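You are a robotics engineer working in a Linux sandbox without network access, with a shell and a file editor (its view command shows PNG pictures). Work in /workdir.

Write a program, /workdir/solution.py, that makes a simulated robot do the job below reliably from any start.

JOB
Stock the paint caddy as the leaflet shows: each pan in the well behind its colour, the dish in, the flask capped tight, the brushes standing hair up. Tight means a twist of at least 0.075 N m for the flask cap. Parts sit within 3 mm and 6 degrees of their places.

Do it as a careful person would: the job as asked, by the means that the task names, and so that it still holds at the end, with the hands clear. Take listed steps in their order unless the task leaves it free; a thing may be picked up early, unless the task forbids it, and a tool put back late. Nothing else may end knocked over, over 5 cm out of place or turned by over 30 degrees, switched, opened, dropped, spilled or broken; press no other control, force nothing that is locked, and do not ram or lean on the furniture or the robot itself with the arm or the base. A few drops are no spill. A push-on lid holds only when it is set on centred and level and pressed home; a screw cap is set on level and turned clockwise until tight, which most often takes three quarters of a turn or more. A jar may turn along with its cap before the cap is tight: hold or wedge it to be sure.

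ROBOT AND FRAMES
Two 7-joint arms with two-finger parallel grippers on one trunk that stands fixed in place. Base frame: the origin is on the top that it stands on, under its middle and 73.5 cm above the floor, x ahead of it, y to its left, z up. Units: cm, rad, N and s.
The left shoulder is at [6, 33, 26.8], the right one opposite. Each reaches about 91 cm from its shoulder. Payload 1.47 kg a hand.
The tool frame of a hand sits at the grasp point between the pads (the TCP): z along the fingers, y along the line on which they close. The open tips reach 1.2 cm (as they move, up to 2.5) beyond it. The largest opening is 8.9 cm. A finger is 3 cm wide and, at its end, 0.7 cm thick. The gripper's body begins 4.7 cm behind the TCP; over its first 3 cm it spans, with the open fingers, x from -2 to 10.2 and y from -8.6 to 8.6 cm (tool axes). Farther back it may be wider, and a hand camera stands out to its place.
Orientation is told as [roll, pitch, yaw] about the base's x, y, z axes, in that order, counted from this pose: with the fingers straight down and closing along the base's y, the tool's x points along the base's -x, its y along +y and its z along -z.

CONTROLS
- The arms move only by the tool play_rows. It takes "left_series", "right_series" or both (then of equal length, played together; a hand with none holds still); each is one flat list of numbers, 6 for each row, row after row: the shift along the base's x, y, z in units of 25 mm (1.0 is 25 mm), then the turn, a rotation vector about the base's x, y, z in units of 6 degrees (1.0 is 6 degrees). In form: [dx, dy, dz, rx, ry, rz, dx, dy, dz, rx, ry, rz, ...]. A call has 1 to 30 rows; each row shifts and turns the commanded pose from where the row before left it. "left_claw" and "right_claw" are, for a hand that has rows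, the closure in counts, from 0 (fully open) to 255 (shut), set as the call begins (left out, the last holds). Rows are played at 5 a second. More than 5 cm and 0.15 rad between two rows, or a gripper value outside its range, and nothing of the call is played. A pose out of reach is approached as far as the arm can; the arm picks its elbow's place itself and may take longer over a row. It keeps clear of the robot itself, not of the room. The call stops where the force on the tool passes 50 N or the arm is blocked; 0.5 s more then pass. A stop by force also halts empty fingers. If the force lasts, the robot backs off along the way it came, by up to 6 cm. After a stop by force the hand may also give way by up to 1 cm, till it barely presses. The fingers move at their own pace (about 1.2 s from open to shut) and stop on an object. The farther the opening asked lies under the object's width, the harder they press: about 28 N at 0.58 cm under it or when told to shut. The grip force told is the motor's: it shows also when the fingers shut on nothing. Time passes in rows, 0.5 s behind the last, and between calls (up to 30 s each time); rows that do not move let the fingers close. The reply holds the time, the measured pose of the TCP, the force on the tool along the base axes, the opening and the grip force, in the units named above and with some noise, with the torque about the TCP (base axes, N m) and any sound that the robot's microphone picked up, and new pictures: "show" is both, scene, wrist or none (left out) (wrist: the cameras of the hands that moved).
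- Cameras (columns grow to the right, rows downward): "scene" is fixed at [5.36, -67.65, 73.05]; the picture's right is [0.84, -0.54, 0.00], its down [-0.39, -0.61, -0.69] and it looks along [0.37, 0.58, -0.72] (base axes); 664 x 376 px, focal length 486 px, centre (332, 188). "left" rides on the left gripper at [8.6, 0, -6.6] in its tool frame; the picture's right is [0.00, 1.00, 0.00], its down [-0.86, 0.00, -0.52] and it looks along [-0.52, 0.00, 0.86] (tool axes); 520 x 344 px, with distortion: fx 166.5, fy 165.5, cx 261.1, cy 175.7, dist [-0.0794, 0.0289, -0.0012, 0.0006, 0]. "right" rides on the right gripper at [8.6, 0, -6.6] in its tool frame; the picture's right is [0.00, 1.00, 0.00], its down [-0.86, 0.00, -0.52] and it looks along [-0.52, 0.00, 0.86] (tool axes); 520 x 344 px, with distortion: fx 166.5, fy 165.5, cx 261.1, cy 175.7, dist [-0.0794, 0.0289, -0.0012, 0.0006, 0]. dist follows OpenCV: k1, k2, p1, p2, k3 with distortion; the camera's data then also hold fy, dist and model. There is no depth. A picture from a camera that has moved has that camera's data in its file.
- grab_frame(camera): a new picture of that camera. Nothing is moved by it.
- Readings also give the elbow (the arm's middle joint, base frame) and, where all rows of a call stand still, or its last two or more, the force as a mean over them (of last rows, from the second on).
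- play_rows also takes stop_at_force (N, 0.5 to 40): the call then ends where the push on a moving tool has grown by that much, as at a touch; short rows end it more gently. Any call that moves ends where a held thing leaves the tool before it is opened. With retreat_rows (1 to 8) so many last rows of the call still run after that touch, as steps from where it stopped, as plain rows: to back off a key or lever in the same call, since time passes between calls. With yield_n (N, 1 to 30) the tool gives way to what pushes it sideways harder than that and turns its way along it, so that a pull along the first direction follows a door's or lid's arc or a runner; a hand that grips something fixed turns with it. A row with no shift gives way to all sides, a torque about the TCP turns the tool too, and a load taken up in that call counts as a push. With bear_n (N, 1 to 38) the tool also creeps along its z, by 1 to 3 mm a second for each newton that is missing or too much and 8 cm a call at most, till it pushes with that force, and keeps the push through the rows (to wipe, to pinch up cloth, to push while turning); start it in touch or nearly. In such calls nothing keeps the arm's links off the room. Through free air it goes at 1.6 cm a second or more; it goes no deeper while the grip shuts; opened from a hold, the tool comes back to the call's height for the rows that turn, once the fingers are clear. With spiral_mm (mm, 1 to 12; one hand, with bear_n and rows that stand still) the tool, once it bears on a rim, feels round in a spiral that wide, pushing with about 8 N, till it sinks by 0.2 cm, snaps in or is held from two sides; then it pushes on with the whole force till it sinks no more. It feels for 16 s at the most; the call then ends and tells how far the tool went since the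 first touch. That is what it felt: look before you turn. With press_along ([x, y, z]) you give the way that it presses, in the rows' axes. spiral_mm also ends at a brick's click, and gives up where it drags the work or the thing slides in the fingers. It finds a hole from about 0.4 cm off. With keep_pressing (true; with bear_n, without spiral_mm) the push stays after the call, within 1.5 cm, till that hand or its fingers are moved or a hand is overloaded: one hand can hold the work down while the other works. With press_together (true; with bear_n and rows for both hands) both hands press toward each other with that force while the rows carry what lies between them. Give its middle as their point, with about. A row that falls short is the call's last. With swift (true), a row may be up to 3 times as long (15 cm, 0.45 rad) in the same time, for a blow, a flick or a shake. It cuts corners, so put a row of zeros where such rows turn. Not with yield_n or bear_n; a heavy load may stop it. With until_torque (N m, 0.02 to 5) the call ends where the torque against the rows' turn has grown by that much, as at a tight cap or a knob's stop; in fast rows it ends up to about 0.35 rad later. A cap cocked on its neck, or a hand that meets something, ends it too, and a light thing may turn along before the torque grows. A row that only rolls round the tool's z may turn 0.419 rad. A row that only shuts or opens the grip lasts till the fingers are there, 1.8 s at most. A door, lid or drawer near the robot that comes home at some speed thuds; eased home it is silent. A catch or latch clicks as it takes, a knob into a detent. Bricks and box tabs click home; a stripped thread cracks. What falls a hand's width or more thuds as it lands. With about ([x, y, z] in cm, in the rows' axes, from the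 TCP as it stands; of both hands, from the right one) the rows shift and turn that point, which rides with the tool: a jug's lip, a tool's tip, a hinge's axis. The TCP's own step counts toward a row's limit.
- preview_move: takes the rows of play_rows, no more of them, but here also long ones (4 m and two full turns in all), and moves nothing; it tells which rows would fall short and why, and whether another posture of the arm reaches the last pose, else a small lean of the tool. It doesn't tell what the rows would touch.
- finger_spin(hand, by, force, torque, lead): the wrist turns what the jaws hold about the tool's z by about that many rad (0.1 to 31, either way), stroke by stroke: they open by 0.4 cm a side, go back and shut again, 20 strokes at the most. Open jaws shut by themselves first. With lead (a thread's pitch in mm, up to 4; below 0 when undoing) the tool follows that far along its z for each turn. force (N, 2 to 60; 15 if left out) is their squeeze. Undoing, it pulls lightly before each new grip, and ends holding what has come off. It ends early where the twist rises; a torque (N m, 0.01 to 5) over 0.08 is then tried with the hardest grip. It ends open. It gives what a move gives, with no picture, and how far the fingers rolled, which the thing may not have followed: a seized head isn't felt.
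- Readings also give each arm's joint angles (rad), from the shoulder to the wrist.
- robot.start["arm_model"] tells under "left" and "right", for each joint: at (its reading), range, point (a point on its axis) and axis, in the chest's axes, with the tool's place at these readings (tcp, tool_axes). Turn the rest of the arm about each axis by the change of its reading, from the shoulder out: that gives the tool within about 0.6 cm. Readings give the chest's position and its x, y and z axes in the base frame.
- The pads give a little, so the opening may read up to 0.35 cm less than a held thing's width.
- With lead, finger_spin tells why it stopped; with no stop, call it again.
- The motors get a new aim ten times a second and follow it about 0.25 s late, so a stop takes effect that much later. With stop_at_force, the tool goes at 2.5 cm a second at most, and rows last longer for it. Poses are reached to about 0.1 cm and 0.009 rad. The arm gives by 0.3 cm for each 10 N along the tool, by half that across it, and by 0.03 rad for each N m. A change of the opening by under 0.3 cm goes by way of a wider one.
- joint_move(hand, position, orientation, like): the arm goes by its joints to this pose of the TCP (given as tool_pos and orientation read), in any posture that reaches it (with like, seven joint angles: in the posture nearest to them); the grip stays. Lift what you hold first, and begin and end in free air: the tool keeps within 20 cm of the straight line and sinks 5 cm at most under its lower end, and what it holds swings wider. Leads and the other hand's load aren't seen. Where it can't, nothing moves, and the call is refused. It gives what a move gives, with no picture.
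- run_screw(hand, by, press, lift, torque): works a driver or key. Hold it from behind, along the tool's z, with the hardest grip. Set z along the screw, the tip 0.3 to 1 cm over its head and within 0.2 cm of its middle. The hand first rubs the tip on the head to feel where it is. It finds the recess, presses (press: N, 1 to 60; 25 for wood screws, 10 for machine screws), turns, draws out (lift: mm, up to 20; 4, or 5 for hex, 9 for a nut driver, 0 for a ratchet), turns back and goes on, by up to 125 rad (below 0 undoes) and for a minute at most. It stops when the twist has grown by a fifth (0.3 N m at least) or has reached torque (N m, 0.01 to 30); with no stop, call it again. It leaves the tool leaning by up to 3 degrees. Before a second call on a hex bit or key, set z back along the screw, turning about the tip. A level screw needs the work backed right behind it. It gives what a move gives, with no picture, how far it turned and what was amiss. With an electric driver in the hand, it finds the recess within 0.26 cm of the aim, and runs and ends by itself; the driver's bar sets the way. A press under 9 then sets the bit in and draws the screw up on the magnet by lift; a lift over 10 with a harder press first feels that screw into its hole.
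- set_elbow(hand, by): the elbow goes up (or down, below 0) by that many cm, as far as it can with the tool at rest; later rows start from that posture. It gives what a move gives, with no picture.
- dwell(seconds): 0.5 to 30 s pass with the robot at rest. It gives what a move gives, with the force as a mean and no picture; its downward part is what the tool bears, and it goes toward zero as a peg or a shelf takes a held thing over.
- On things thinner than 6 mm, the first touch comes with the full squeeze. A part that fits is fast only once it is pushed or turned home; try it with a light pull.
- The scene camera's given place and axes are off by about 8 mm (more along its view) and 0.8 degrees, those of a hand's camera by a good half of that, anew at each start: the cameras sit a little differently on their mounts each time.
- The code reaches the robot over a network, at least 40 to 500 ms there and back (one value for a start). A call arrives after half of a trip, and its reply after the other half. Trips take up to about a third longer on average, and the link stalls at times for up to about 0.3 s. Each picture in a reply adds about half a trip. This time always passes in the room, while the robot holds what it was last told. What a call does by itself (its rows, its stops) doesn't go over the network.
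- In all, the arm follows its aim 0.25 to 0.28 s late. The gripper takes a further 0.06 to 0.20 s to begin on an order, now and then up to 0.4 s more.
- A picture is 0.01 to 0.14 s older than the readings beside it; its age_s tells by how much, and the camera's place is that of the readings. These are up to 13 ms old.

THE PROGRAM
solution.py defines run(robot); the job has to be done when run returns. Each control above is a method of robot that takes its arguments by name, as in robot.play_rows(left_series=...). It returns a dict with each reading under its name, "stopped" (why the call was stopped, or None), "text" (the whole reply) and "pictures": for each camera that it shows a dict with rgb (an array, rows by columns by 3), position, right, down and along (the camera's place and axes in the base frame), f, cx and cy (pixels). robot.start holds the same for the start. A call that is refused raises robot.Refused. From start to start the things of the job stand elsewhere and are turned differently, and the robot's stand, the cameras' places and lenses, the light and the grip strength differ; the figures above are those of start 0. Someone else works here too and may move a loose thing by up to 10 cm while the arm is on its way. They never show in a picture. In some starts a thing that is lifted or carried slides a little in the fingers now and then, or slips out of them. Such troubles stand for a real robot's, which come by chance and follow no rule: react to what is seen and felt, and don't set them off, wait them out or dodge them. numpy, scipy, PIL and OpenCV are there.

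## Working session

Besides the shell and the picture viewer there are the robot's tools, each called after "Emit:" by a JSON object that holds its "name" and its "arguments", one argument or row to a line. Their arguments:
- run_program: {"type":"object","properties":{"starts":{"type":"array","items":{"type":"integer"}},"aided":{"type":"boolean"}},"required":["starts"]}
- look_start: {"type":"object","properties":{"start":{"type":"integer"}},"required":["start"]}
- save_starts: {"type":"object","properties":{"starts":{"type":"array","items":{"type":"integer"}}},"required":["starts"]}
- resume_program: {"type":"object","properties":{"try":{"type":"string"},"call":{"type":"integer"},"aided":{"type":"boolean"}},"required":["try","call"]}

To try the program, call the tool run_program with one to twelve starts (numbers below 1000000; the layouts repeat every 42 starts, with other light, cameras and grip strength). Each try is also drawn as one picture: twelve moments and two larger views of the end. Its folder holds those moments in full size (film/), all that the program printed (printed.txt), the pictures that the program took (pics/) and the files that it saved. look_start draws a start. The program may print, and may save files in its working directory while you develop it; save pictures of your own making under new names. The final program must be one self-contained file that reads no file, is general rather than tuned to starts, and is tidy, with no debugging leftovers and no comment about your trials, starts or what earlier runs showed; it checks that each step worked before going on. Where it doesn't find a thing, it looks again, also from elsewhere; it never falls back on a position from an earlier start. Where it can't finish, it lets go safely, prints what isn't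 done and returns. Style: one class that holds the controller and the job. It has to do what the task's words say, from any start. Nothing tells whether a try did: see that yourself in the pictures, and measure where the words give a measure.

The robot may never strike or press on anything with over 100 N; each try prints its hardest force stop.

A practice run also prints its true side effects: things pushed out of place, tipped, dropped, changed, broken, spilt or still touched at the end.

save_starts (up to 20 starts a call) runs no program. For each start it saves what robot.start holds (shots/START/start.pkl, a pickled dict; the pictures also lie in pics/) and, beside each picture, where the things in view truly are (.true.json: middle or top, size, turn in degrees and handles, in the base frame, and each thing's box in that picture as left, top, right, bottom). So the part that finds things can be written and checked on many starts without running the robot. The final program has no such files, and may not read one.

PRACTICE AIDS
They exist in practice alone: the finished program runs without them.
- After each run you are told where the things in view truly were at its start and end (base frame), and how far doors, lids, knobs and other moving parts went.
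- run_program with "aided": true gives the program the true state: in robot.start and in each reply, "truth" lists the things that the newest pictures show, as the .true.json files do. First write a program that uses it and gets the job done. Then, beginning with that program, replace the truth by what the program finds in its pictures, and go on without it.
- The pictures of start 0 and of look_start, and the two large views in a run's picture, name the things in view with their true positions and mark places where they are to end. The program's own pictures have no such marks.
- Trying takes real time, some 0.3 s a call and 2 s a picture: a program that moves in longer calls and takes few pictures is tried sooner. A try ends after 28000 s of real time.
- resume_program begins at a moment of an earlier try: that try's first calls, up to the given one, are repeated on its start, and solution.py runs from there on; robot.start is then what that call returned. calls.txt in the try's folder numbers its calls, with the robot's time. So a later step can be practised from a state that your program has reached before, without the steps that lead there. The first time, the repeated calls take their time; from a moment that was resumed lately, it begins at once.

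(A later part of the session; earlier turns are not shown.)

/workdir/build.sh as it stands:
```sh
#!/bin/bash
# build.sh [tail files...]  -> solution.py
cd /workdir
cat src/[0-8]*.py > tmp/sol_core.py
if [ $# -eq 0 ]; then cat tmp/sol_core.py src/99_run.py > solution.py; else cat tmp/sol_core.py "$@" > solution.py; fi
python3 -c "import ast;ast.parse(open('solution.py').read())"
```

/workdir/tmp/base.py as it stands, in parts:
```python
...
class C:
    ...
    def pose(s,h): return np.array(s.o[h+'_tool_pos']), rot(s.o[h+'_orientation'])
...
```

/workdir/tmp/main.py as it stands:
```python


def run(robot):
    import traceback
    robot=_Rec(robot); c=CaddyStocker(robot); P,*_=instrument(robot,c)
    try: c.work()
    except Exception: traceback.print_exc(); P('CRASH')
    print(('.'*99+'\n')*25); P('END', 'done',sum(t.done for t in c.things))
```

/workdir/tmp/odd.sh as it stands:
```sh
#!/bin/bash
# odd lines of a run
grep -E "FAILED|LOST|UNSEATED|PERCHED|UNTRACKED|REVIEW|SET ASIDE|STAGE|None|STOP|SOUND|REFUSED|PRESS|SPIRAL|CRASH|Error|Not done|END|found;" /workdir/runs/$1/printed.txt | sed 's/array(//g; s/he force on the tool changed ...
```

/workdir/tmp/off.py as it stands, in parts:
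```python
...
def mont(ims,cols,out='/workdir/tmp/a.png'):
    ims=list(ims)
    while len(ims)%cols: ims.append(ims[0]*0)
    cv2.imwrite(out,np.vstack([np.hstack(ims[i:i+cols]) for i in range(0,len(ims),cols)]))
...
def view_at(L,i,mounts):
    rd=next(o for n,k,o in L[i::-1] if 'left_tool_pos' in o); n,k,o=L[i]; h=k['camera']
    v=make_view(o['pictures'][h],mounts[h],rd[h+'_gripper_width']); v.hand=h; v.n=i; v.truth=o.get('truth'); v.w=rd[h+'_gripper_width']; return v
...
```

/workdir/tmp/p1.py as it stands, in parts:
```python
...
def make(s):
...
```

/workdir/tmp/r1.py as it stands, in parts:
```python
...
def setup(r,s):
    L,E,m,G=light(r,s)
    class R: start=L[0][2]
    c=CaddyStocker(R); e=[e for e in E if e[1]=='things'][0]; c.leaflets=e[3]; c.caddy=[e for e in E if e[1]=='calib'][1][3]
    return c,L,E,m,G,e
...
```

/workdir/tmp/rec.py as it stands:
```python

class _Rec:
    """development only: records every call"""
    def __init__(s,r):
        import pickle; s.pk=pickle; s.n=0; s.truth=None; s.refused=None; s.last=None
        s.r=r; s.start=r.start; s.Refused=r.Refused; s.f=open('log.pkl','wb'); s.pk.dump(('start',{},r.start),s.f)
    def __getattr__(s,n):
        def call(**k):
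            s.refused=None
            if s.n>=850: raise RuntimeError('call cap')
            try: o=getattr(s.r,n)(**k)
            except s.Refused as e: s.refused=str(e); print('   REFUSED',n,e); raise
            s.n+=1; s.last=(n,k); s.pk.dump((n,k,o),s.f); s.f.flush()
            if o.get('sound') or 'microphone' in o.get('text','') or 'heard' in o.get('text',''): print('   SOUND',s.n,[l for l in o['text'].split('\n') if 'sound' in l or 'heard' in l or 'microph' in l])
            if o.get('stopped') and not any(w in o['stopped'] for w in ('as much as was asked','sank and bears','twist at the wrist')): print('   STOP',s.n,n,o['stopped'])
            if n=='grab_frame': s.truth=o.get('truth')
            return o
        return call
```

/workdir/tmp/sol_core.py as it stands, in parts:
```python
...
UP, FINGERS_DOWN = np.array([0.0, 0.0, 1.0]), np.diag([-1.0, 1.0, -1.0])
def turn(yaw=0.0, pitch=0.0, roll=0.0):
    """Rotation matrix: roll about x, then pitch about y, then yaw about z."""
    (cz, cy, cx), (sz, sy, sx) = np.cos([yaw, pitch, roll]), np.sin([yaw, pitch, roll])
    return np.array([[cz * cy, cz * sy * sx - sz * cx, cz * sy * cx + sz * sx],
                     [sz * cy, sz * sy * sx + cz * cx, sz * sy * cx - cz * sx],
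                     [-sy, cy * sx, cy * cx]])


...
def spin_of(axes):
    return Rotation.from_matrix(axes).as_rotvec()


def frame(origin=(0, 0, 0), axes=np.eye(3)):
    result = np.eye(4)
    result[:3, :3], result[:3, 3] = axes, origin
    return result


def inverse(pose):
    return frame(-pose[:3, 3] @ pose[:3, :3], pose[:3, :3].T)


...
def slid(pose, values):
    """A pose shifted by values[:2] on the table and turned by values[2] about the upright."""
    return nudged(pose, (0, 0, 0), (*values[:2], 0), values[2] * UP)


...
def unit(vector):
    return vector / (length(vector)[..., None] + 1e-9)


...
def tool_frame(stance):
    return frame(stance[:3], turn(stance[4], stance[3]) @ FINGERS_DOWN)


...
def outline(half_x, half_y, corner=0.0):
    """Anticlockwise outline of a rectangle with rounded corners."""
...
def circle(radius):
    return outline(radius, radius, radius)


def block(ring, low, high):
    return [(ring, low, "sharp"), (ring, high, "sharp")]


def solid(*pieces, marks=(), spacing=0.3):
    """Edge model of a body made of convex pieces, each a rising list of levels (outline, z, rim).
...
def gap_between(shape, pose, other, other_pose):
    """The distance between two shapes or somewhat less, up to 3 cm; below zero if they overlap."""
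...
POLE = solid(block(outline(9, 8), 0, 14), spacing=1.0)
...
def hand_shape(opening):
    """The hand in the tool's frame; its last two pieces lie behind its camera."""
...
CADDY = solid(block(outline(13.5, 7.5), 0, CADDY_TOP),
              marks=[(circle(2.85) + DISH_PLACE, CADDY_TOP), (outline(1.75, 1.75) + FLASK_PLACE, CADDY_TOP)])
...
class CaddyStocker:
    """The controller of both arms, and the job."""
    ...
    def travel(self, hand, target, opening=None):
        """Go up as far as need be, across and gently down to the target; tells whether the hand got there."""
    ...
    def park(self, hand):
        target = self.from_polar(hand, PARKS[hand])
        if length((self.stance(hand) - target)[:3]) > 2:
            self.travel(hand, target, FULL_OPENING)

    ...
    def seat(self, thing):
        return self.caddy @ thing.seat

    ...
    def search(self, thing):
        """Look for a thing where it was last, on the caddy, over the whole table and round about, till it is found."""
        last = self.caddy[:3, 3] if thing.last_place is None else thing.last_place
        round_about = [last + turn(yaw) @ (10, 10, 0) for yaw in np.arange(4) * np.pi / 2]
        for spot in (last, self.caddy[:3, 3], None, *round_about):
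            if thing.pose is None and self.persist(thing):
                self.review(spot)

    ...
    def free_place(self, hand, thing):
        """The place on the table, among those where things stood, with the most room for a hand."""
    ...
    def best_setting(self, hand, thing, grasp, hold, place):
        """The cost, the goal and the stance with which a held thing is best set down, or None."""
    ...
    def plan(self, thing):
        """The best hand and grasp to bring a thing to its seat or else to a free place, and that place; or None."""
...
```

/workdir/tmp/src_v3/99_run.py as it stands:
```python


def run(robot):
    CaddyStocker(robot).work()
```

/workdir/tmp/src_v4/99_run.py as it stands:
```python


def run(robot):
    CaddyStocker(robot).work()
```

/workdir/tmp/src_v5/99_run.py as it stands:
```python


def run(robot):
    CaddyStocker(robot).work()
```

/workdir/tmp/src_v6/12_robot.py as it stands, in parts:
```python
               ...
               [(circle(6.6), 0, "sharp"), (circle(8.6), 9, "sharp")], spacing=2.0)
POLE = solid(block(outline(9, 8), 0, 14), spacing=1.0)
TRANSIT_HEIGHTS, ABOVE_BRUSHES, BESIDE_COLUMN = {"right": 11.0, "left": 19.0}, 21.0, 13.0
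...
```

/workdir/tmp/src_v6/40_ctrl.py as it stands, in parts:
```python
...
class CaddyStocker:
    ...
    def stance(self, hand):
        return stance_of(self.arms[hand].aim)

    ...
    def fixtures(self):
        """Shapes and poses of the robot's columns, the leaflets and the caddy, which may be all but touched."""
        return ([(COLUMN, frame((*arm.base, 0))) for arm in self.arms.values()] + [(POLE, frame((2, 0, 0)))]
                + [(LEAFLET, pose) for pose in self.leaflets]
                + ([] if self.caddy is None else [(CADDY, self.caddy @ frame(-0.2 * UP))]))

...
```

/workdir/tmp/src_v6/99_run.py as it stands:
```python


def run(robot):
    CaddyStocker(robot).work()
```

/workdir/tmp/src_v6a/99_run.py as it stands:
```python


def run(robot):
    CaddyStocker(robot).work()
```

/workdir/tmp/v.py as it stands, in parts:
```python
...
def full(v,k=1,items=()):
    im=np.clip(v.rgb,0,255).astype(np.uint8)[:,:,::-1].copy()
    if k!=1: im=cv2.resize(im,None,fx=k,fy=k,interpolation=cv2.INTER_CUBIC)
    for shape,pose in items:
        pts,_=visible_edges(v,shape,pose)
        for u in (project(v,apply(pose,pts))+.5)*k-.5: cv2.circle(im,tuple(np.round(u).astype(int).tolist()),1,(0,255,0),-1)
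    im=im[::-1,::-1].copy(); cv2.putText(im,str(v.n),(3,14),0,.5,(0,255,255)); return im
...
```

View /workdir/tmp/a.png

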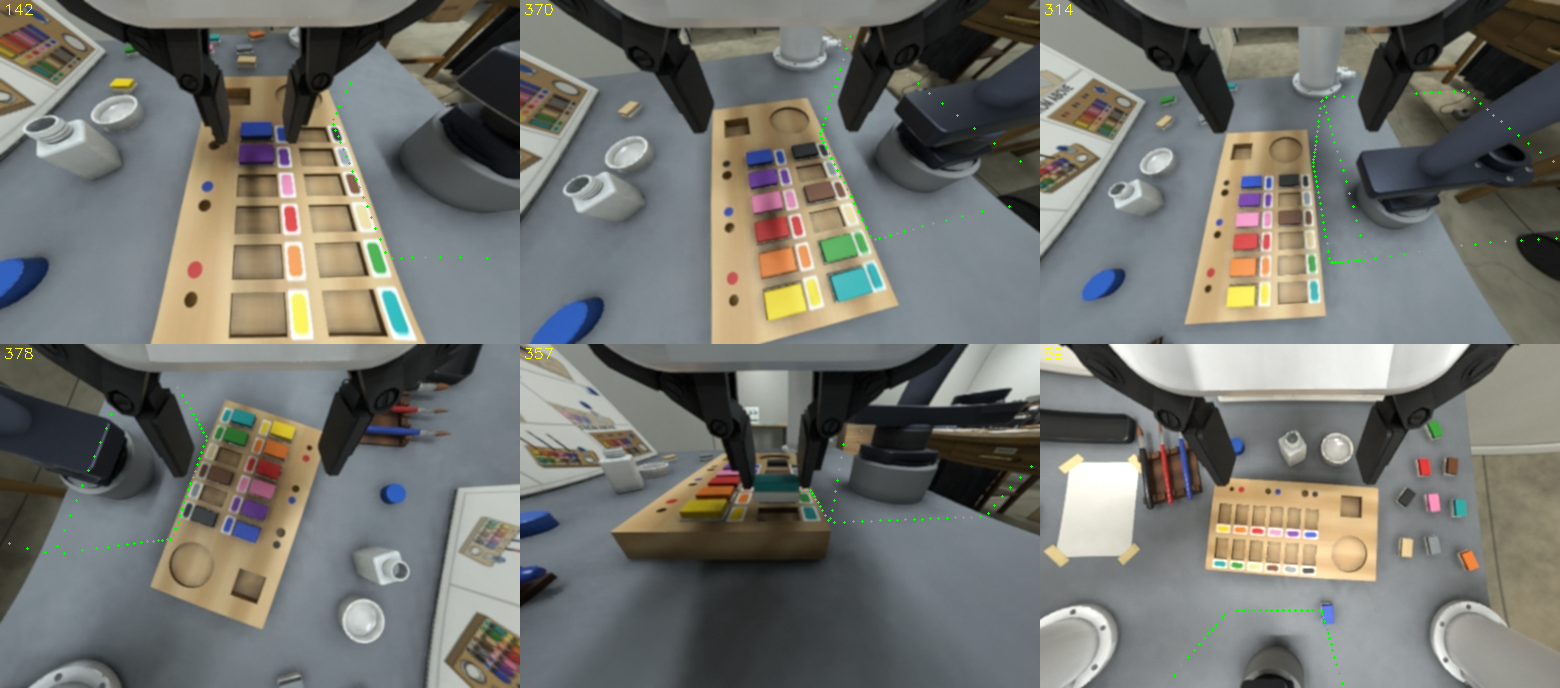

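```bash
cd /workdir; cat > tmp/x_pole.py <<'EOF'


def run(robot):
    import re
    np.set_printoptions(suppress=True,precision=2,linewidth=250)
    c=CaddyStocker(robot); c.park('left'); first=True
    for opening in (4.0,8.89):
      for yaw in (-np.pi/2,np.pi/2,0.0,np.pi):
        c.travel('right',np.array([28,0,16,0,yaw]),opening)
        for pitch in (0,.5,-.5):
            out=[]
            for y,z in ((0,5.5),(5,5.5),(-5,5.5),(-9,3),(0,3),(0,12),(0,20)):
                st=[np.array([24,y,z,pitch,yaw])]+[np.array([x,y,z,pitch,yaw]) for x in np.arange(20,5.9,-.5)]
                poses=[c.arms['right'].aim]+[tool_frame(s) for s in st]
                rows=[np.r_[(b-a)[:3,3]/2.5,np.degrees(spin_of(b[:3,:3]@a[:3,:3].T))/6] for a,b in zip(poses,poses[1:])]
                r=robot.preview_move(right_series=np.ravel(rows).tolist())
                if first: print(r['text'][:900]); first=False
                print('P',opening,round(yaw,2),pitch,y,z,repr(r['text'][:420]))
        if opening>5: break
    print(('.'*99+'\n')*25)
EOF
./build.sh tmp/x_pole.py
```

```text
(no output)
```

Emit:
{"name": "run_program", "arguments": {
  "starts": [142],
  "aided": true
}}

```text
start 142: the program ran to its end; ended at 74 s after 119 calls; force stops 0; side effects: none; picture: runs/022_start142/film.png
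truly, at the start (base frame, cm): paint caddy middle [25.1, -3.3, 1.4], turned -94.0 degrees; yellow paint pan middle [41.0, -17.8, 0.7], turned -99.0 degrees; orange paint pan middle [19.2, -33.9, 0.7], turned -70.0 degrees; red paint pan middle [36.0, -27.1, 0.7], turned -87.0 degrees; pink paint pan middle [29.5, -28.2, 0.7], turned -88.0 degrees; purple paint pan middle [43.1, -23.0, 0.7], turned -122.0 degrees; teal paint pan middle [28.5, -33.1, 0.7], turned -91.0 degrees; green paint pan middle [43.5, -30.0, 0.7], turned -72.0 degrees; beige paint pan middle [21.6, -22.7, 0.7], turned -98.0 degrees; brown paint pan middle [36.3, -32.5, 0.7], turned -100.0 degrees; grey paint pan middle [22.0, -27.6, 0.7], turned -81.0 degrees; black paint pan middle [30.4, -23.3, 0.7], turned -129.0 degrees; mixing dish middle [39.1, -11.0, 0.9], turned -99.0 degrees; square water flask middle [38.4, -3.3, 3.1], turned -150.0 degrees; thin red brush middle [37.1, 19.7, 1.7], turned -77.0 degrees; medium blue brush middle [37.9, 16.2, 1.8], turned -77.0 degrees
truly, at the end (base frame, cm): paint caddy middle [25.1, -3.3, 1.4], turned -94.0 degrees; yellow paint pan middle [41.0, -17.8, 0.7], turned -99.0 degrees; orange paint pan middle [19.2, -33.9, 0.7], turned -70.0 degrees; red paint pan middle [36.0, -27.1, 0.7], turned -87.0 degrees; pink paint pan middle [29.5, -28.2, 0.7], turned -88.0 degrees; purple paint pan middle [43.1, -23.0, 0.7], turned -122.0 degrees; blue paint pan middle [10.9, -8.9, 0.7], turned -87.0 degrees; teal paint pan middle [28.5, -33.1, 0.7], turned -91.0 degrees; green paint pan middle [43.5, -30.0, 0.7], turned -72.0 degrees; beige paint pan middle [21.6, -22.7, 0.7], turned -98.0 degrees; brown paint pan middle [36.3, -32.5, 0.7], turned -100.0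 degrees; grey paint pan middle [22.0, -27.6, 0.7], turned -81.0 degrees; black paint pan middle [30.4, -23.3, 0.7], turned -129.0 degrees; mixing dish middle [39.1, -11.0, 0.9], turned -99.0 degrees; square water flask middle [38.4, -3.3, 3.1], turned -150.0 degrees; thin red brush middle [37.1, 19.7, 1.7], turned -77.0 degrees
..................................................................................................
...................................................................................................
...................................................................................................
...................................................................................................
...................................................................................................
...................................................................................................
...................................................................................................
...................................................................................................
...................................................................................................
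...................................................................................................
...................................................................................................
...................................................................................................
...................................................................................................
...................................................................................................
...................................................................................................
...................................................................................................
...................................................................................................
...................................................................................................
...................................................................................................
...................................................................................................
...................................................................................................
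...................................................................................................
...................................................................................................
...................................................................................................
...................................................................................................
```

```bash
cd /workdir; ./build.sh; head -8 runs/022_start142/printed.txt | cut -c1-700
```

```text
right hand would fall short: row 25, 26, 27, 28, 29, 30 (row 25: the arm would meet the robot's body; short by 0.7 cm and 0.0 rad; no clear posture reaches the last pose from here)
P 4.0 -1.57 0 0 5.5 "right hand would fall short: row 25, 26, 27, 28, 29, 30 (row 25: the arm would meet the robot's body; short by 0.7 cm and 0.0 rad; no clear posture reaches the last pose from here)"
P 4.0 -1.57 0 5 5.5 "right hand would fall short: row 29, 30 (row 29: the arm would meet the robot's body; short by 0.4 cm and 0.0 rad; no clear posture reaches the last pose from here)"
P 4.0 -1.57 0 -5 5.5 "right hand would fall short: row 29, 30 (row 29: the arm would meet the robot's body; short by 0.4 cm and 0.0 rad; no clear posture reaches the last pose from here)"
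P 4.0 -1.57 0 -9 3 'every row is in reach'
P 4.0 -1.57 0 0 3 "right hand would fall short: row 22, 23, 24, 25, 26, 27, 28, 29, 30 (row 22: the arm would meet the robot's body; short by 0.4 cm and 0.0 rad; no clear posture reaches the last pose from here)"
P 4.0 -1.57 0 0 12 "right hand would fall short: row 29, 30 (row 29: the arm would meet the robot's body; short by 0.7 cm and 0.0 rad; no clear posture reaches the last pose from here; it does with the tool turned by [0.0, 0.262, 0.0] rad about the base axes)"
P 4.0 -1.57 0 0 20 'every row is in reach'
```

```bash
cd /workdir; cat > tmp/pole3.py <<'EOF'
import re,sys
sys.path.insert(0,'/workdir/tmp')
from sol_core import *
D=[]
for l in open('/workdir/runs/022_start142/printed.txt'):
    if not l.startswith('P '): continue
    f=l.split(); o,yaw,p,y,z=map(float,f[1:6]); m=re.search(r'\(row (\d+): ([^;]*); short by ([\d.]+)',l)
    x=None if not m else 20-.5*(int(m[1])-2)+float(m[3]); D.append((o,yaw,p,y,z,x,m and m[2][-18:]))
def limit(P,pp,o,yaw,p,y,z):
    for x in np.arange(20,5.9,-.25):
        if gap_between(hand_shape(round(o,1)),tool_frame(np.array([x,y,z,p,yaw])),P,pp)<.25: return x
if __name__=='__main__':
  for i in range(0,len(D),7):
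    print(D[i][:3],' '.join('%5s/%-5s'%('-' if d[5] is None else '%.1f'%d[5],limit(POLE,frame((2,0,0)),*d[:5])) for d in D[i:i+7]),set(d[6] for d in D[i:i+7]))
EOF
python3 tmp/pole3.py
```

```text
(4.0, -1.57, 0.0)   9.2/17.75   6.9/17.75   6.9/17.75     -/17.75  10.4/17.75   7.2/15.25     -/None  {None, "t the robot's body"}
(4.0, -1.57, 0.5)   9.3/17.75   9.3/17.75   7.5/17.75     -/14.25   9.8/17.75     -/16.0      -/None  {None, "t the robot's body"}
(4.0, -1.57, -0.5)   9.4/17.75  11.1/17.75   9.2/17.75     -/18.0    9.8/17.75   6.4/16.0      -/None  {None, "t the robot's body", 'meet the other arm'}
(4.0, 1.57, 0.0)   9.2/17.75   6.9/17.75   6.9/17.75     -/17.75  10.4/17.75   7.2/15.25     -/None  {None, "t the robot's body"}
(4.0, 1.57, 0.5)   9.4/17.75  11.1/17.75   9.2/17.75     -/18.0    9.8/17.75   6.4/16.0      -/None  {None, "t the robot's body", 'meet the other arm'}
(4.0, 1.57, -0.5)   9.3/17.75   9.3/17.75   7.5/17.75     -/14.25   9.8/17.75     -/16.0      -/None  {None, "t the robot's body"}
(4.0, 0.0, 0.0)  11.7/20.0    6.5/20.0    6.4/20.0      -/20.0   12.3/20.0   10.1/12.75   8.0/None  {None, "t the robot's body"}
(4.0, 0.0, 0.5)   7.5/15.25   7.3/15.25   7.3/15.25     -/17.5    6.9/17.5      -/13.75     -/None  {None, "t the robot's body"}
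(4.0, 0.0, -0.5)  16.9/20.0   11.3/20.0   10.1/20.0      -/20.0   18.2/20.0   14.5/20.0   12.3/None  {None, "t the robot's body"}
(4.0, 3.14, 0.0)   6.6/14.25   6.5/14.25   6.4/14.25     -/14.5    7.2/14.5      -/12.75     -/None  {None, "t the robot's body"}
(4.0, 3.14, 0.5)  13.5/19.75  11.3/19.75  10.1/19.75     -/20.0   14.1/20.0   11.8/14.0    9.7/None  {None, "t the robot's body"}
(4.0, 3.14, -0.5)   7.5/13.75   7.4/13.75   7.3/13.75     -/13.75   6.9/13.75     -/13.75     -/None  {None, "t the robot's body"}
(8.89, -1.57, 0.0)  10.6/20.0    9.3/20.0    9.3/20.0      -/20.0   11.7/20.0    8.4/16.75   6.3/None  {None, "t the robot's body"}
(8.89, -1.57, 0.5)  11.0/20.0   10.4/20.0    8.9/20.0      -/16.75  11.3/20.0    7.5/17.5      -/None  {None, "t the robot's body"}
(8.89, -1.57, -0.5)  11.1/20.0   11.1/20.0   10.4/20.0    6.4/20.0   11.3/20.0    7.5/17.5      -/None  {None, "t the robot's body", 'meet the other arm'}
```

```bash
cd /workdir; cat > tmp/pole4.py <<'EOF'
from pole3 import *
for R,H,x0 in ((6,14,0),(6,18,0),(7,14,0),(6.5,20,-.5),(6,32,-1)):
    P=solid(block(circle(R),0,H),spacing=1.5); ex=[]
    for d in D:
        l=limit(P,frame((x0,0,0)),*d[:5])
        if d[5] is not None: ex.append((round((l or 5.5)-d[5],1),d[:6]))
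    ex.sort(); print(R,H,x0,'mean',np.mean([e[0] for e in ex]).round(1),'max',ex[-1][0],[(float(e[0]),e[1]) for e in ex[:5]])
EOF
cd tmp; python3 pole4.py; cat > pole2.py <<'EOF'
from r1 import *
c,L,E,m,G,e=setup('021','142')
ims=[]
for g in (142,370,314,378,357,59):
    v=view_at(L,g,m); v.n=g; ims.append(full(v,1,[(solid(block(circle(6),0,14),spacing=.5),frame((0,0,0)))]))
mont(ims,3)
EOF
python3 pole2.py
```

```text
6 14 0 mean 2.9 max 9.8 [(-6.8, (4.0, 0.0, -0.5, 0.0, 20.0, 12.3)), (-4.2, (4.0, 3.14, 0.5, 0.0, 20.0, 9.7)), (-3.1, (4.0, 3.14, 0.5, 0.0, 12.0, 11.8)), (-2.8, (4.0, 0.0, 0.0, 0.0, 12.0, 10.1)), (-2.6, (4.0, -1.57, -0.5, 5.0, 5.5, 11.1))]
6 18 0 mean 3.7 max 10.1 [(-5.8, (4.0, 0.0, -0.5, 0.0, 20.0, 12.3)), (-3.2, (4.0, 3.14, 0.5, 0.0, 20.0, 9.7)), (-2.6, (4.0, -1.57, -0.5, 5.0, 5.5, 11.1)), (-2.6, (4.0, 1.57, 0.5, 5.0, 5.5, 11.1)), (-0.8, (4.0, 0.0, 0.0, 0.0, 20.0, 8.0))]
7 14 0 mean 3.9 max 11.1 [(-6.8, (4.0, 0.0, -0.5, 0.0, 20.0, 12.3)), (-4.2, (4.0, 3.14, 0.5, 0.0, 20.0, 9.7)), (-2.5, (4.0, 0.0, 0.0, 0.0, 20.0, 8.0)), (-2.1, (4.0, 3.14, 0.5, 0.0, 12.0, 11.8)), (-1.6, (4.0, 0.0, 0.0, 0.0, 12.0, 10.1))]
6.5 20 -0.5 mean 4.1 max 10.4 [(-2.2, (4.0, 3.14, 0.5, 0.0, 20.0, 9.7)), (-2.1, (4.0, -1.57, -0.5, 5.0, 5.5, 11.1)), (-2.1, (4.0, 1.57, 0.5, 5.0, 5.5, 11.1)), (-0.8, (4.0, 0.0, 0.0, 0.0, 20.0, 8.0)), (-0.3, (8.89, -1.57, -0.5, 5.0, 5.5, 11.1))]
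6 32 -1 mean 3.7 max 9.9 [(-3.6, (4.0, -1.57, -0.5, 5.0, 5.5, 11.1)), (-3.6, (4.0, 1.57, 0.5, 5.0, 5.5, 11.1)), (-1.3, (8.89, -1.57, -0.5, 5.0, 5.5, 11.1)), (-0.2, (4.0, 3.14, -0.5, 0.0, 5.5, 7.5)), (-0.2, (4.0, 3.14, -0.5, 5.0, 5.5, 7.4))]
```

View /workdir/tmp/a.png

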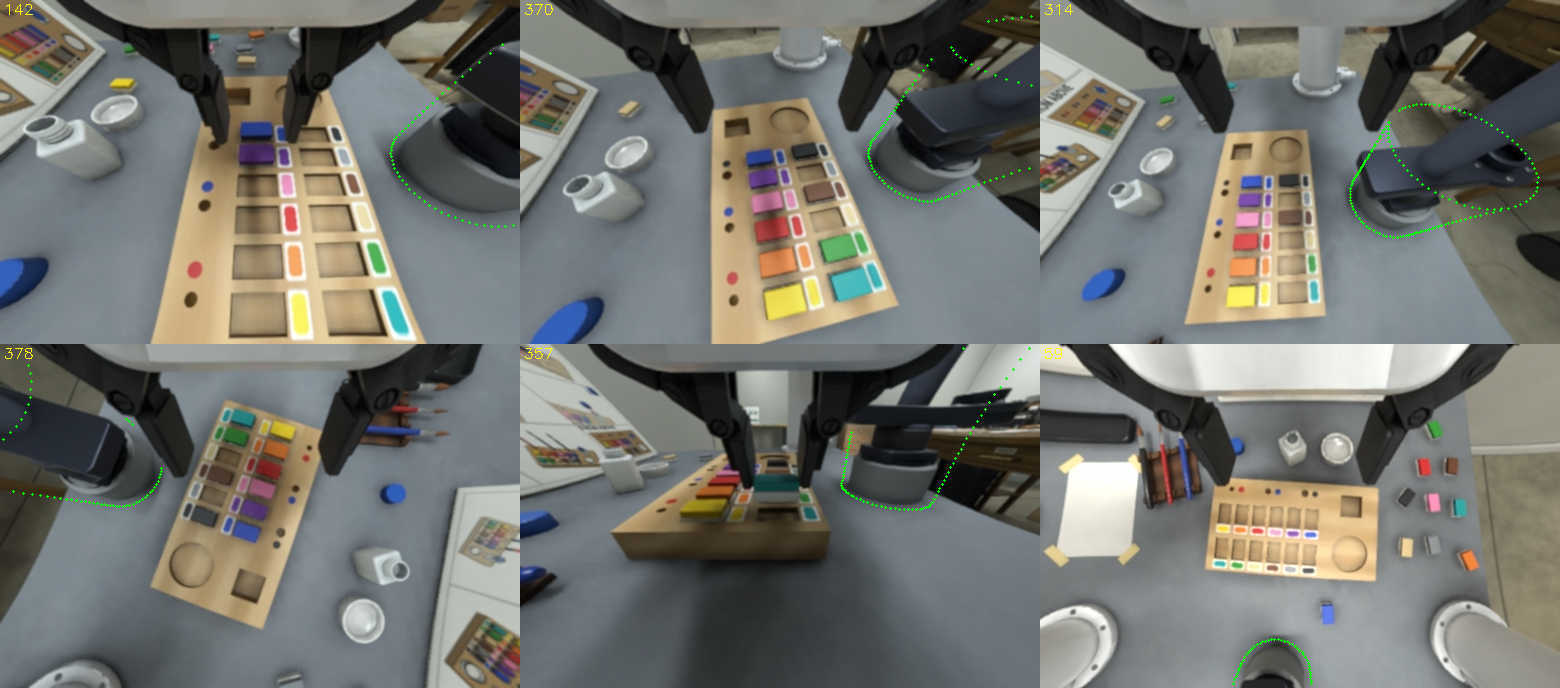

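```bash
cd /workdir/tmp; cat > pole4.py <<'EOF'
from pole3 import *
for R,H,r in ((5.8,5,4.5),(5.8,5,5),(5.5,32,5.5)):
    P=solid(block(circle(R),0,H),block(circle(r),H,32.1),spacing=1.5); ex=[]
    for d in D:
        l=limit(P,frame((0,0,0)),*d[:5])
        if d[5] is not None and 'other' not in d[6]: ex.append((round((l or 5.5)-d[5],1),d[:6]))
    ex.sort(); print(R,H,r,'mean',np.mean([e[0] for e in ex]).round(1),'max',ex[-1][0],[(float(e[0]),e[1]) for e in ex[:5]],limit(P,frame(),4,-1.57,0,0,5.3))
EOF
python3 pole4.py; cat p1.py
```

```text
5.8 5 4.5 mean 3.5 max 9.9 [(0.5, (4.0, 3.14, -0.5, 0.0, 5.5, 7.5)), (0.6, (4.0, 3.14, -0.5, 5.0, 5.5, 7.4)), (0.7, (4.0, 3.14, -0.5, -5.0, 5.5, 7.3)), (0.8, (4.0, -1.57, 0.0, 0.0, 3.0, 10.4)), (0.8, (4.0, -1.57, 0.5, -5.0, 5.5, 7.5))] 11.25
5.8 5 5 mean 4.0 max 9.9 [(0.5, (4.0, 3.14, -0.5, 0.0, 5.5, 7.5)), (0.6, (4.0, 3.14, -0.5, 5.0, 5.5, 7.4)), (0.7, (4.0, 3.14, -0.5, -5.0, 5.5, 7.3)), (0.8, (4.0, -1.57, 0.5, -5.0, 5.5, 7.5)), (0.8, (4.0, 1.57, -0.5, -5.0, 5.5, 7.5))] 11.75
5.5 32 5.5 mean 4.3 max 9.9 [(0.2, (4.0, 3.14, -0.5, 0.0, 5.5, 7.5)), (0.3, (4.0, 3.14, -0.5, 5.0, 5.5, 7.4)), (0.5, (4.0, -1.57, 0.5, -5.0, 5.5, 7.5)), (0.5, (4.0, 1.57, -0.5, -5.0, 5.5, 7.5)), (0.5, (4.0, 3.14, -0.5, -5.0, 5.5, 7.3))] 12.25
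from off import *
import time
class FR:
    Refused=Exception
def make(s):
    r=FR(); r.start=pickle.load(open(f'/workdir/shots/{s}/start.pkl','rb')); c=CaddyStocker(r); T=truth(s)
    cad=T['paint caddy']; c.caddy=frame((*cad['centre'][:2],0),turn(np.radians(cad['yaw'])))
    c.leaflets=[frame((max(cad['centre'][0]+27,max(v['centre'][0] for v in T.values())+5),cad['centre'][1],0))]
    for t in c.things:
        k=[v for n,v in T.items() if n.endswith(t.name.replace(' pan',' paint pan'))]
        if not k: continue
        k=k[0]
        if t.kind=='brush': t.pose=frame(k['centre'],turn(np.radians(k['yaw']),np.pi/2))@frame((0,0,-8)); t.k=k
        else: t.pose=frame((*k['centre'][:2],0),turn(np.radians(k['yaw']))); c.bare_places.append(t.pose[:2,3])
    return c
if __name__=='__main__':
    c=make(7)
    for t in c.things: print(t.name,None if t.pose is None else (t.pose[:3,3],t.pose[:3,2]))
    print(list(truth(7)))
```

```bash
cd /workdir; python3 - <<'EOF'
def sub(p,a,b):
    s=open(p).read(); assert s.count(a)==1,(p,a,s.count(a)); open(p,'w').write(s.replace(a,b))
sub('src/12_robot.py','POLE = solid(block(outline(9, 8), 0, 14), spacing=1.0)','POLE = solid(block(circle(5.8), 0, 5), block(circle(4.5), 5, 32), spacing=2.0)')
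sub('src/40_ctrl.py','[(POLE, frame((2, 0, 0)))]','[(POLE, frame())]')
EOF
./build.sh; cd tmp; cat > p3.py <<'EOF'
"plans with the caddy moved"
from p1 import *
def sim(s,dx,dy,dyaw):
    c=make(s); c.caddy=slid(c.caddy,np.array([dx,dy,np.radians(dyaw)])); red=c.things[-1]
    if red.pose is not None:
        for t,d,r in ((c.things[-3],3.5,.2),(c.things[-2],-3.5,.1)):
            side=unit(np.cross(UP,red.pose[:3,2])); t.pose=frame(red.pose[:3,2]*0+side*d+UP*r)@red.pose
    out=[]; t0=time.time()
    for t in c.things:
        if t.pose is None and t.kind=='pan': t.pose=frame((*c.free_place('right',t),0),turn(1.4))
        if t.pose is not None and gap_between(t.shape,t.pose,CADDY,c.caddy)<1: out.append(t.name+' overlap'); t.pose=frame((*c.free_place('right',t),0),turn(1.4)) if t.kind!='brush' else None
    for t in c.things:
        if t.pose is None: t.pose=c.caddy@t.seat; continue
        for k in range(3):
            t1=time.time(); w=c.plan(t)
            if w is None: out.append('!!!! %s NO PLAN seat %s'%(t.name,c.seat(t)[:2,3].round(1))); t.pose=c.seat(t); break
            h,g,place=w; hold=inverse(tool_frame(g.stance))@g.squared; cost,goal,st=c.best_setting(h,t,g,hold,place)
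            if place is not None or (h=='left')!=(t.kind=='brush') or time.time()-t1>8:
                out.append('%s %s%s seat %s p%.2f>%.2f w%.1f %.0fs'%(t.name,h[0],'' if place is None else ' STAGE',c.seat(t)[:2,3].round(1),g.stance[3],st[3],g.width,time.time()-t1))
            t.pose=goal
            if place is None: t.pose=c.caddy@t.seat; break
    print((s,dx,dy,dyaw),c.caddy[:2,3].round(1),'%.0fs'%(time.time()-t0),*out,sep='\n    ',flush=True)
for a in sys.argv[1:]: sim(*map(int,a.split(',')))
EOF
(timeout 570 python3 p3.py 16,-5,2,0 16,-9,0,0 13,-7,7,10 1,-9,0,0 0,-7,-6,0 > o1.txt 2>&1 & timeout 570 python3 p3.py 5,-8,0,0 12,-8,4,0 8,-7,-7,0 6,0,10,0 1,-5,8,0 > o2.txt 2>&1; wait); cat o1.txt o2.txt
```

```text
(16, -5, 2, 0)
    [20.1 -1.3]
    21s
    orange pan r seat [22.3  7. ] p0.90>0.90 w3.2 8s
(16, -9, 0, 0)
    [16.1 -3.3]
    24s
    orange pan r seat [18.3  5. ] p0.90>0.90 w3.2 9s
(13, -7, 7, 10)
    [17.1  3.9]
    84s
    yellow pan l seat [16.3 15.2] p0.00>0.00 w3.2 20s
    teal pan r STAGE seat [10.9 14. ] p-0.30>-0.30 w3.2 33s
    teal pan l seat [10.9 14. ] p-0.30>-0.30 w3.2 13s
(1, -9, 0, 0)
    [18.2 -2.4]
    18s
    blue brush overlap
    red brush overlap
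    orange pan r STAGE seat [ 17.3 -10.9] p-0.50>-0.50 w2.0 6s
(0, -7, -6, 0)
    [18.7 -9.6]
    33s
    blue pan overlap
    grey pan overlap
    beige pan overlap
    teal pan r STAGE seat [ 25.1 -19.6] p-0.50>-0.50 w2.0 8s
    red brush r seat [ 15.5 -21.1] p-0.50>1.07 w0.7 5s
```

```bash
cd /workdir/tmp; (timeout 400 python3 p3.py 6,0,10,0 1,-5,8,0 5,0,-6,0 5,-3,0,0 > o1.txt 2>&1 & timeout 400 python3 p3.py 12,-4,4,0 8,-6,-3,0 12,-6,0,0 > o2.txt 2>&1; wait); cat o1.txt o2.txt | tr '\n' ' ' | sed 's/ (\([0-9]*,\)/\n(\1/g; s/  */ /g'
```

```text
(6, 0, 10, 0) [23.4 5.2] 26s black brush overlap blue brush overlap red brush overlap grey pan r STAGE seat [19.5 6. ] p-0.50>-0.50 w2.0 14s
(1, -5, 8, 0) [22.2 5.6] 15s black brush overlap blue brush overlap red brush overlap orange pan r STAGE seat [21.3 -2.9] p-0.50>-0.50 w2.0 5s
(5, 0, -6, 0) [ 23.3 -39.5] 330s pink pan overlap beige pan r seat [ 18.8 -34.3] p0.90>0.90 w3.2 12s green pan r STAGE seat [ 18.6 -31.5] p0.00>0.00 w3.2 104s !!!! green pan NO PLAN seat [ 18.6 -31.5] teal pan r STAGE seat [ 18.3 -28.7] p0.00>0.00 w3.2 40s teal pan r seat [ 18.3 -28.7] p-0.50>-0.50 w3.2 35s
(12, -4, 4, 0) [ 19.2 -20.8] 32s grey pan r STAGE seat [ 15.3 -21.6] p-0.50>-0.50 w2.0 5s
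(8, -6, -3, 0) [ 20.8 -17.6] 25s blue pan overlap beige pan overlap orange pan r STAGE seat [23.7 -9.6] p-0.50>-0.50 w2.0 4s 
```

```bash
cd /workdir; for s in 132 136 137 139 140 143 144 148; do echo "== $s"; tmp/odd.sh 021_start$s 190 | grep -v "END\|changed \[\] missing \[\]"; done
```

```text
== 132
[68 115s] found; missing [] leaflets [([49.75, -3.  ,  0.  ]), 3.0)]
[93 188s]   again purple pan LOST 1 [ 49.31 -31.01   0.72] d [0. 0.] sc 0.05 miss 0.53 [([57.3, -34.4, 0.7], -9.0, 0)]
[93 188s]   pick FAILED w 4.61 [ 49.17 -30.97   6.79] None
[106 208s] REVIEW [ 49.31 -31.01   0.72] changed [] missing ['purple pan'] dt 7.4
[122 243s] REVIEW [23.41 -4.78  0.  ] changed [] missing ['purple pan'] dt 12.2
[160 310s] REVIEW None changed [('purple pan', ([ 57.21, -34.33,   0.72]), (170.3, 'tilt', 0.0)), F, [([57.3, -34.4, 0.7], -9.0, 0)])] missing [] dt 27.3
[197 402s]   lower True err [0.04 0.06 0.01] pitch -0.00 PRESS 
[251 496s]   lower FAILED err [0.16 0.05 0.48] pitch -0.00 PRESS 
[258 506s]   lower True err [ 0.03 -0.13 -0.07] pitch -0.01 SPIRAL t sank and bears again, or is held fro
[276 537s]   lower True err [0.06 0.1  0.11] pitch 0.00 PRESS 
[279 540s] PLAN grey pan ('right', [11.72,  0.49,  3.38, -0.5 ,  2.64]), 2.0, 3.4, ('STAGE', [ 38.5, -22. ]))) dt 15.2
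[296 588s]   SET ASIDE
[411 787s]   lower True err [ 0.06  0.05 -0.03] pitch 0.00 PRESS 
[429 817s]   lower True err [0.07 0.04 0.07] pitch 0.00 PRESS 
== 136
[68 107s] found; missing [] leaflets [([52.  , -4.75,  0.  ]), 7.5)]
   REFUSED joint_move it found no way there; nothing moved
   REFUSED joint_move it found no way there; nothing moved
[154 289s]   travel FAILED right [  5.53 -20.06   6.66  -0.5   -0.87] [15.33  1.77 26.    0.   -2.88] None it found no way there; nothing moved
[154 289s]   pick FAILED w 4.64 [15.32  1.74 25.98] None
[172 315s] PLAN orange pan ('right', [10.99,  1.45,  3.38, -0.5 ,  2.72]), 2.0, 4.2, ('STAGE', [ 44.5, -20.5]))) dt 9.1
[195 374s]   SET ASIDE
[210 399s]   lower True err [0.02 0.07 0.06] pitch -0.00 PRESS 
[314 568s]   lower True err [ 0.   -0.   -0.02] pitch -0.00 PRESS 
[333 599s]   lower True err [0.02 0.15 0.04] pitch -0.50 PRESS 
[381 679s]   lower True err [-0.07  0.    0.14] pitch 0.01 PRESS 
[439 873s]   lower True err [ 0.01 -0.13  0.28] pitch 1.07 PRESS 
[458 915s]   lower True err [0.12 0.   0.18] pitch 1.07 PRESS 
== 137
[68 112s] found; missing [] leaflets [([ 54.75, -10.5 ,   0.  ]), -1.5)]
   REFUSED joint_move it found no way there; nothing moved
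[88 187s]   lower True err [ 0.03  0.13 -0.09] pitch 0.50 PRESS 
[106 218s]   lower FAILED err [0.03 0.02 0.46] pitch -0.00 PRESS 
[113 228s]   lower True err [-0.09 -0.04  0.01] pitch -0.00 SPIRAL t sank and bears again, or is held fro
[149 290s]   lower True err [-0.07 -0.02  0.13] pitch -0.00 PRESS 
[185 352s]   lower FAILED err [0.   0.05 0.47] pitch -0.00 PRESS 
[202 379s]   pick FAILED w 4.6 [ 36.7  -22.15   6.63] None
[215 400s]   again black pan LOST 4 [ 36.8  -22.08   0.71] d [0. 0.] sc 0.01 miss 0.29 [([43.5, -19.8, 0.7], -97.0, 0)]
[215 400s] REVIEW [ 36.8  -22.08   0.71] changed [('black pan', ([ 43.52, -19.82,   0.71]), (83.0, 'tilt', 0.0)), F, [([43.5, -19.8, 0.7], -97.0, 0)])] missing [] dt 18.2
[230 444s]   lower True err [0.03 0.12 0.01] pitch -0.00 PRESS 
[305 578s]   lower True err [0.02 0.02 0.03] pitch -0.00 PRESS 
[324 609s]   lower True err [-0.02  0.04  0.1 ] pitch -0.01 PRESS 
[372 688s]   lower True err [ 0.11  0.05 -0.09] pitch 0.01 PRESS 
[412 846s]   lower True err [ 0.05 -0.06  0.27] pitch 1.07 PRESS 
== 139
[68 98s] found; missing [] leaflets [([50.25,  2.  ,  0.  ]), -3.0)]
[86 156s]   lower True err [0.02 0.1  0.02] pitch -0.30 PRESS 
[104 182s]   lower True err [-0.01  0.03 -0.04] pitch 0.00 PRESS 
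[122 208s]   lower FAILED err [0.01 0.04 0.2 ] pitch 0.00 PRESS 
[128 214s]   lower True err [0.07 0.07 0.01] pitch -0.00 PRESS 
[146 238s]   lower True err [ 0.04  0.15 -0.06] pitch -0.00 PRESS 
[182 290s]   lower True err [-0.02  0.06  0.16] pitch -0.00 PRESS 
[224 360s]   lower True err [0.   0.14 0.03] pitch -0.50 PRESS 
[276 439s]   lower True err [-0.   -0.03 -0.03] pitch -0.00 PRESS 
[295 468s]   lower True err [ 0.03  0.05 -0.03] pitch -0.50 PRESS 
[381 682s]   lower True err [0.05 0.01 0.01] pitch 1.07 PRESS 
== 140
[68 91s] found; missing [] leaflets [([51.75, -2.25,  0.  ]), -10.5)]
[156 249s]   lower FAILED err [0.04 0.05 0.19] pitch -0.50 PRESS 
[162 255s]   lower True err [ 0.01  0.06 -0.05] pitch -0.49 PRESS 
   REFUSED joint_move it found no way there; nothing moved
[334 520s]   lower True err [0.02 0.05 0.01] pitch 0.01 PRESS 
== 143
[68 96s] found; missing [] leaflets [([50. ,  1.5,  0. ]), 7.5)]
   REFUSED joint_move it found no way there; nothing moved
[138 235s]   lower True err [ 0.01  0.04 -0.  ] pitch -0.00 PRESS 
[141 237s] PLAN orange pan ('right', [ 9.94,  0.86,  3.38, -0.5 ,  3.02]), 2.0, 4.2, ('STAGE', [ 43., -34.]))) dt 6.6
[158 272s]   SET ASIDE
[208 346s]   lower True err [0.02 0.09 0.04] pitch -0.50 PRESS 
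[211 349s] PLAN grey pan ('right', [10.54,  1.41,  2.97, -0.5 ,  2.72]), 3.2, 4.6, ('STAGE', [ 41.5, -34. ]))) dt 4.0
[234 396s]   SET ASIDE
[249 416s]   lower True err [0.03 0.08 0.04] pitch 0.00 PRESS 
[267 442s]   lower FAILED err [ 0.01 -0.01  0.4 ] pitch -0.01 PRESS 
[273 448s]   lower True err [-0.    0.01 -0.06] pitch -0.01 PRESS 
[309 500s]   lower True err [ 0.08  0.06 -0.02] pitch -0.01 PRESS 
[328 526s]   lower True err [ 0.06  0.04 -0.  ] pitch -0.50 PRESS 
[451 812s]   lower True err [ 0.02 -0.08  0.35] pitch 1.07 PRESS 
== 144
[68 114s] found; missing [] leaflets [([ 48.25, -10.5 ,   0.  ]), -1.5)]
[178 340s]   lower True err [-0.03  0.07  0.01] pitch -0.00 PRESS 
[251 464s]   lower True err [ 0.02  0.09 -0.01] pitch -0.00 PRESS 
[269 494s]   lower True err [0.07 0.1  0.01] pitch -0.00 PRESS 
[318 582s]   lower True err [0.04 0.06 0.01] pitch -0.00 PRESS 
[393 817s]   lower True err [ 0.01 -0.01  0.19] pitch 1.07 PRESS 
== 148
[68 122s] found; missing [] leaflets [([52.5 , -4.25,  0.  ]), 9.0)]
[103 219s]   lower True err [-0.01  0.09  0.02] pitch -0.00 PRESS 
[139 284s]   lower FAILED err [0.04 0.01 0.19] pitch -0.00 PRESS 
[180 361s]   lower True err [ 0.04  0.02 -0.01] pitch -0.00 PRESS 
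[206 411s]   again grey pan LOST 1 [ 22.44 -29.68   0.71] d [0. 0.] sc -0.01 miss 0.26 [([20.4, -22.1, 0.7], -86.0, 0)]
[206 411s]   pick FAILED w 4.61 [ 22.22 -27.84   6.71] None
[219 435s] REVIEW [ 22.44 -29.68   0.71] changed [('grey pan', ([ 20.41, -22.16,   0.71]), (94.4, 'tilt', 0.0)), F, [([20.4, -22.1, 0.7], -86.0, 0)])] missing [] dt 13.1
[252 517s]   lower FAILED err [ 0.   -0.01  0.39] pitch -0.00 PRESS 
[259 529s]   lower True err [-0.03 -0.15 -0.11] pitch -0.00 SPIRAL t sank and bears again, or is held fro
[278 563s]   lower FAILED err [-0.    0.06  0.49] pitch -0.00 PRESS 
[285 588s]   lower True err [ 0.07  0.01 -0.02] pitch -0.00 SPIRAL 
[304 622s]   lower FAILED err [0.01 0.01 0.43] pitch -0.00 PRESS 
[312 632s] PLAN teal pan ('right', [11.65, -0.08,  3.38, -0.5 ,  2.85]), 2.0, 3.4, ('STAGE', [ 34. , -32.5]))) dt 8.2
[323 666s]   travel FAILED right [ 34.02 -32.5    4.8   -0.5   -3.14] [ 34.02 -32.51  11.    -0.5   -3.14] None None
[323 666s]   put FAILED w 0.0 None
[323 666s]   SET ASIDE
   STOP 324 play_rows stopped in row 1 (right hand): the held thing left the tool; the commanded pose is now the measured one
[336 688s] REVIEW [ 31.98 -33.72   9.74] changed [('teal pan', ([ 34.52, -33.24,   0.71]), (96.3, 'tilt', 0.0)), F, [([34.5, -33.3, 0.7], -86.0, 0)])] missing [] dt 5.8
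[351 723s]   lower True err [ 0.02  0.04 -0.05] pitch -0.00 PRESS 
[399 815s]   lower True err [-0.06  0.02 -0.05] pitch -0.00 PRESS 
```

```bash
cd /workdir; ./build.sh tmp/rec.py tmp/dbg.py tmp/main.py; rm -rf tmp/src_v6; cp -r src tmp/src_v6
```

```text
(no output)
```

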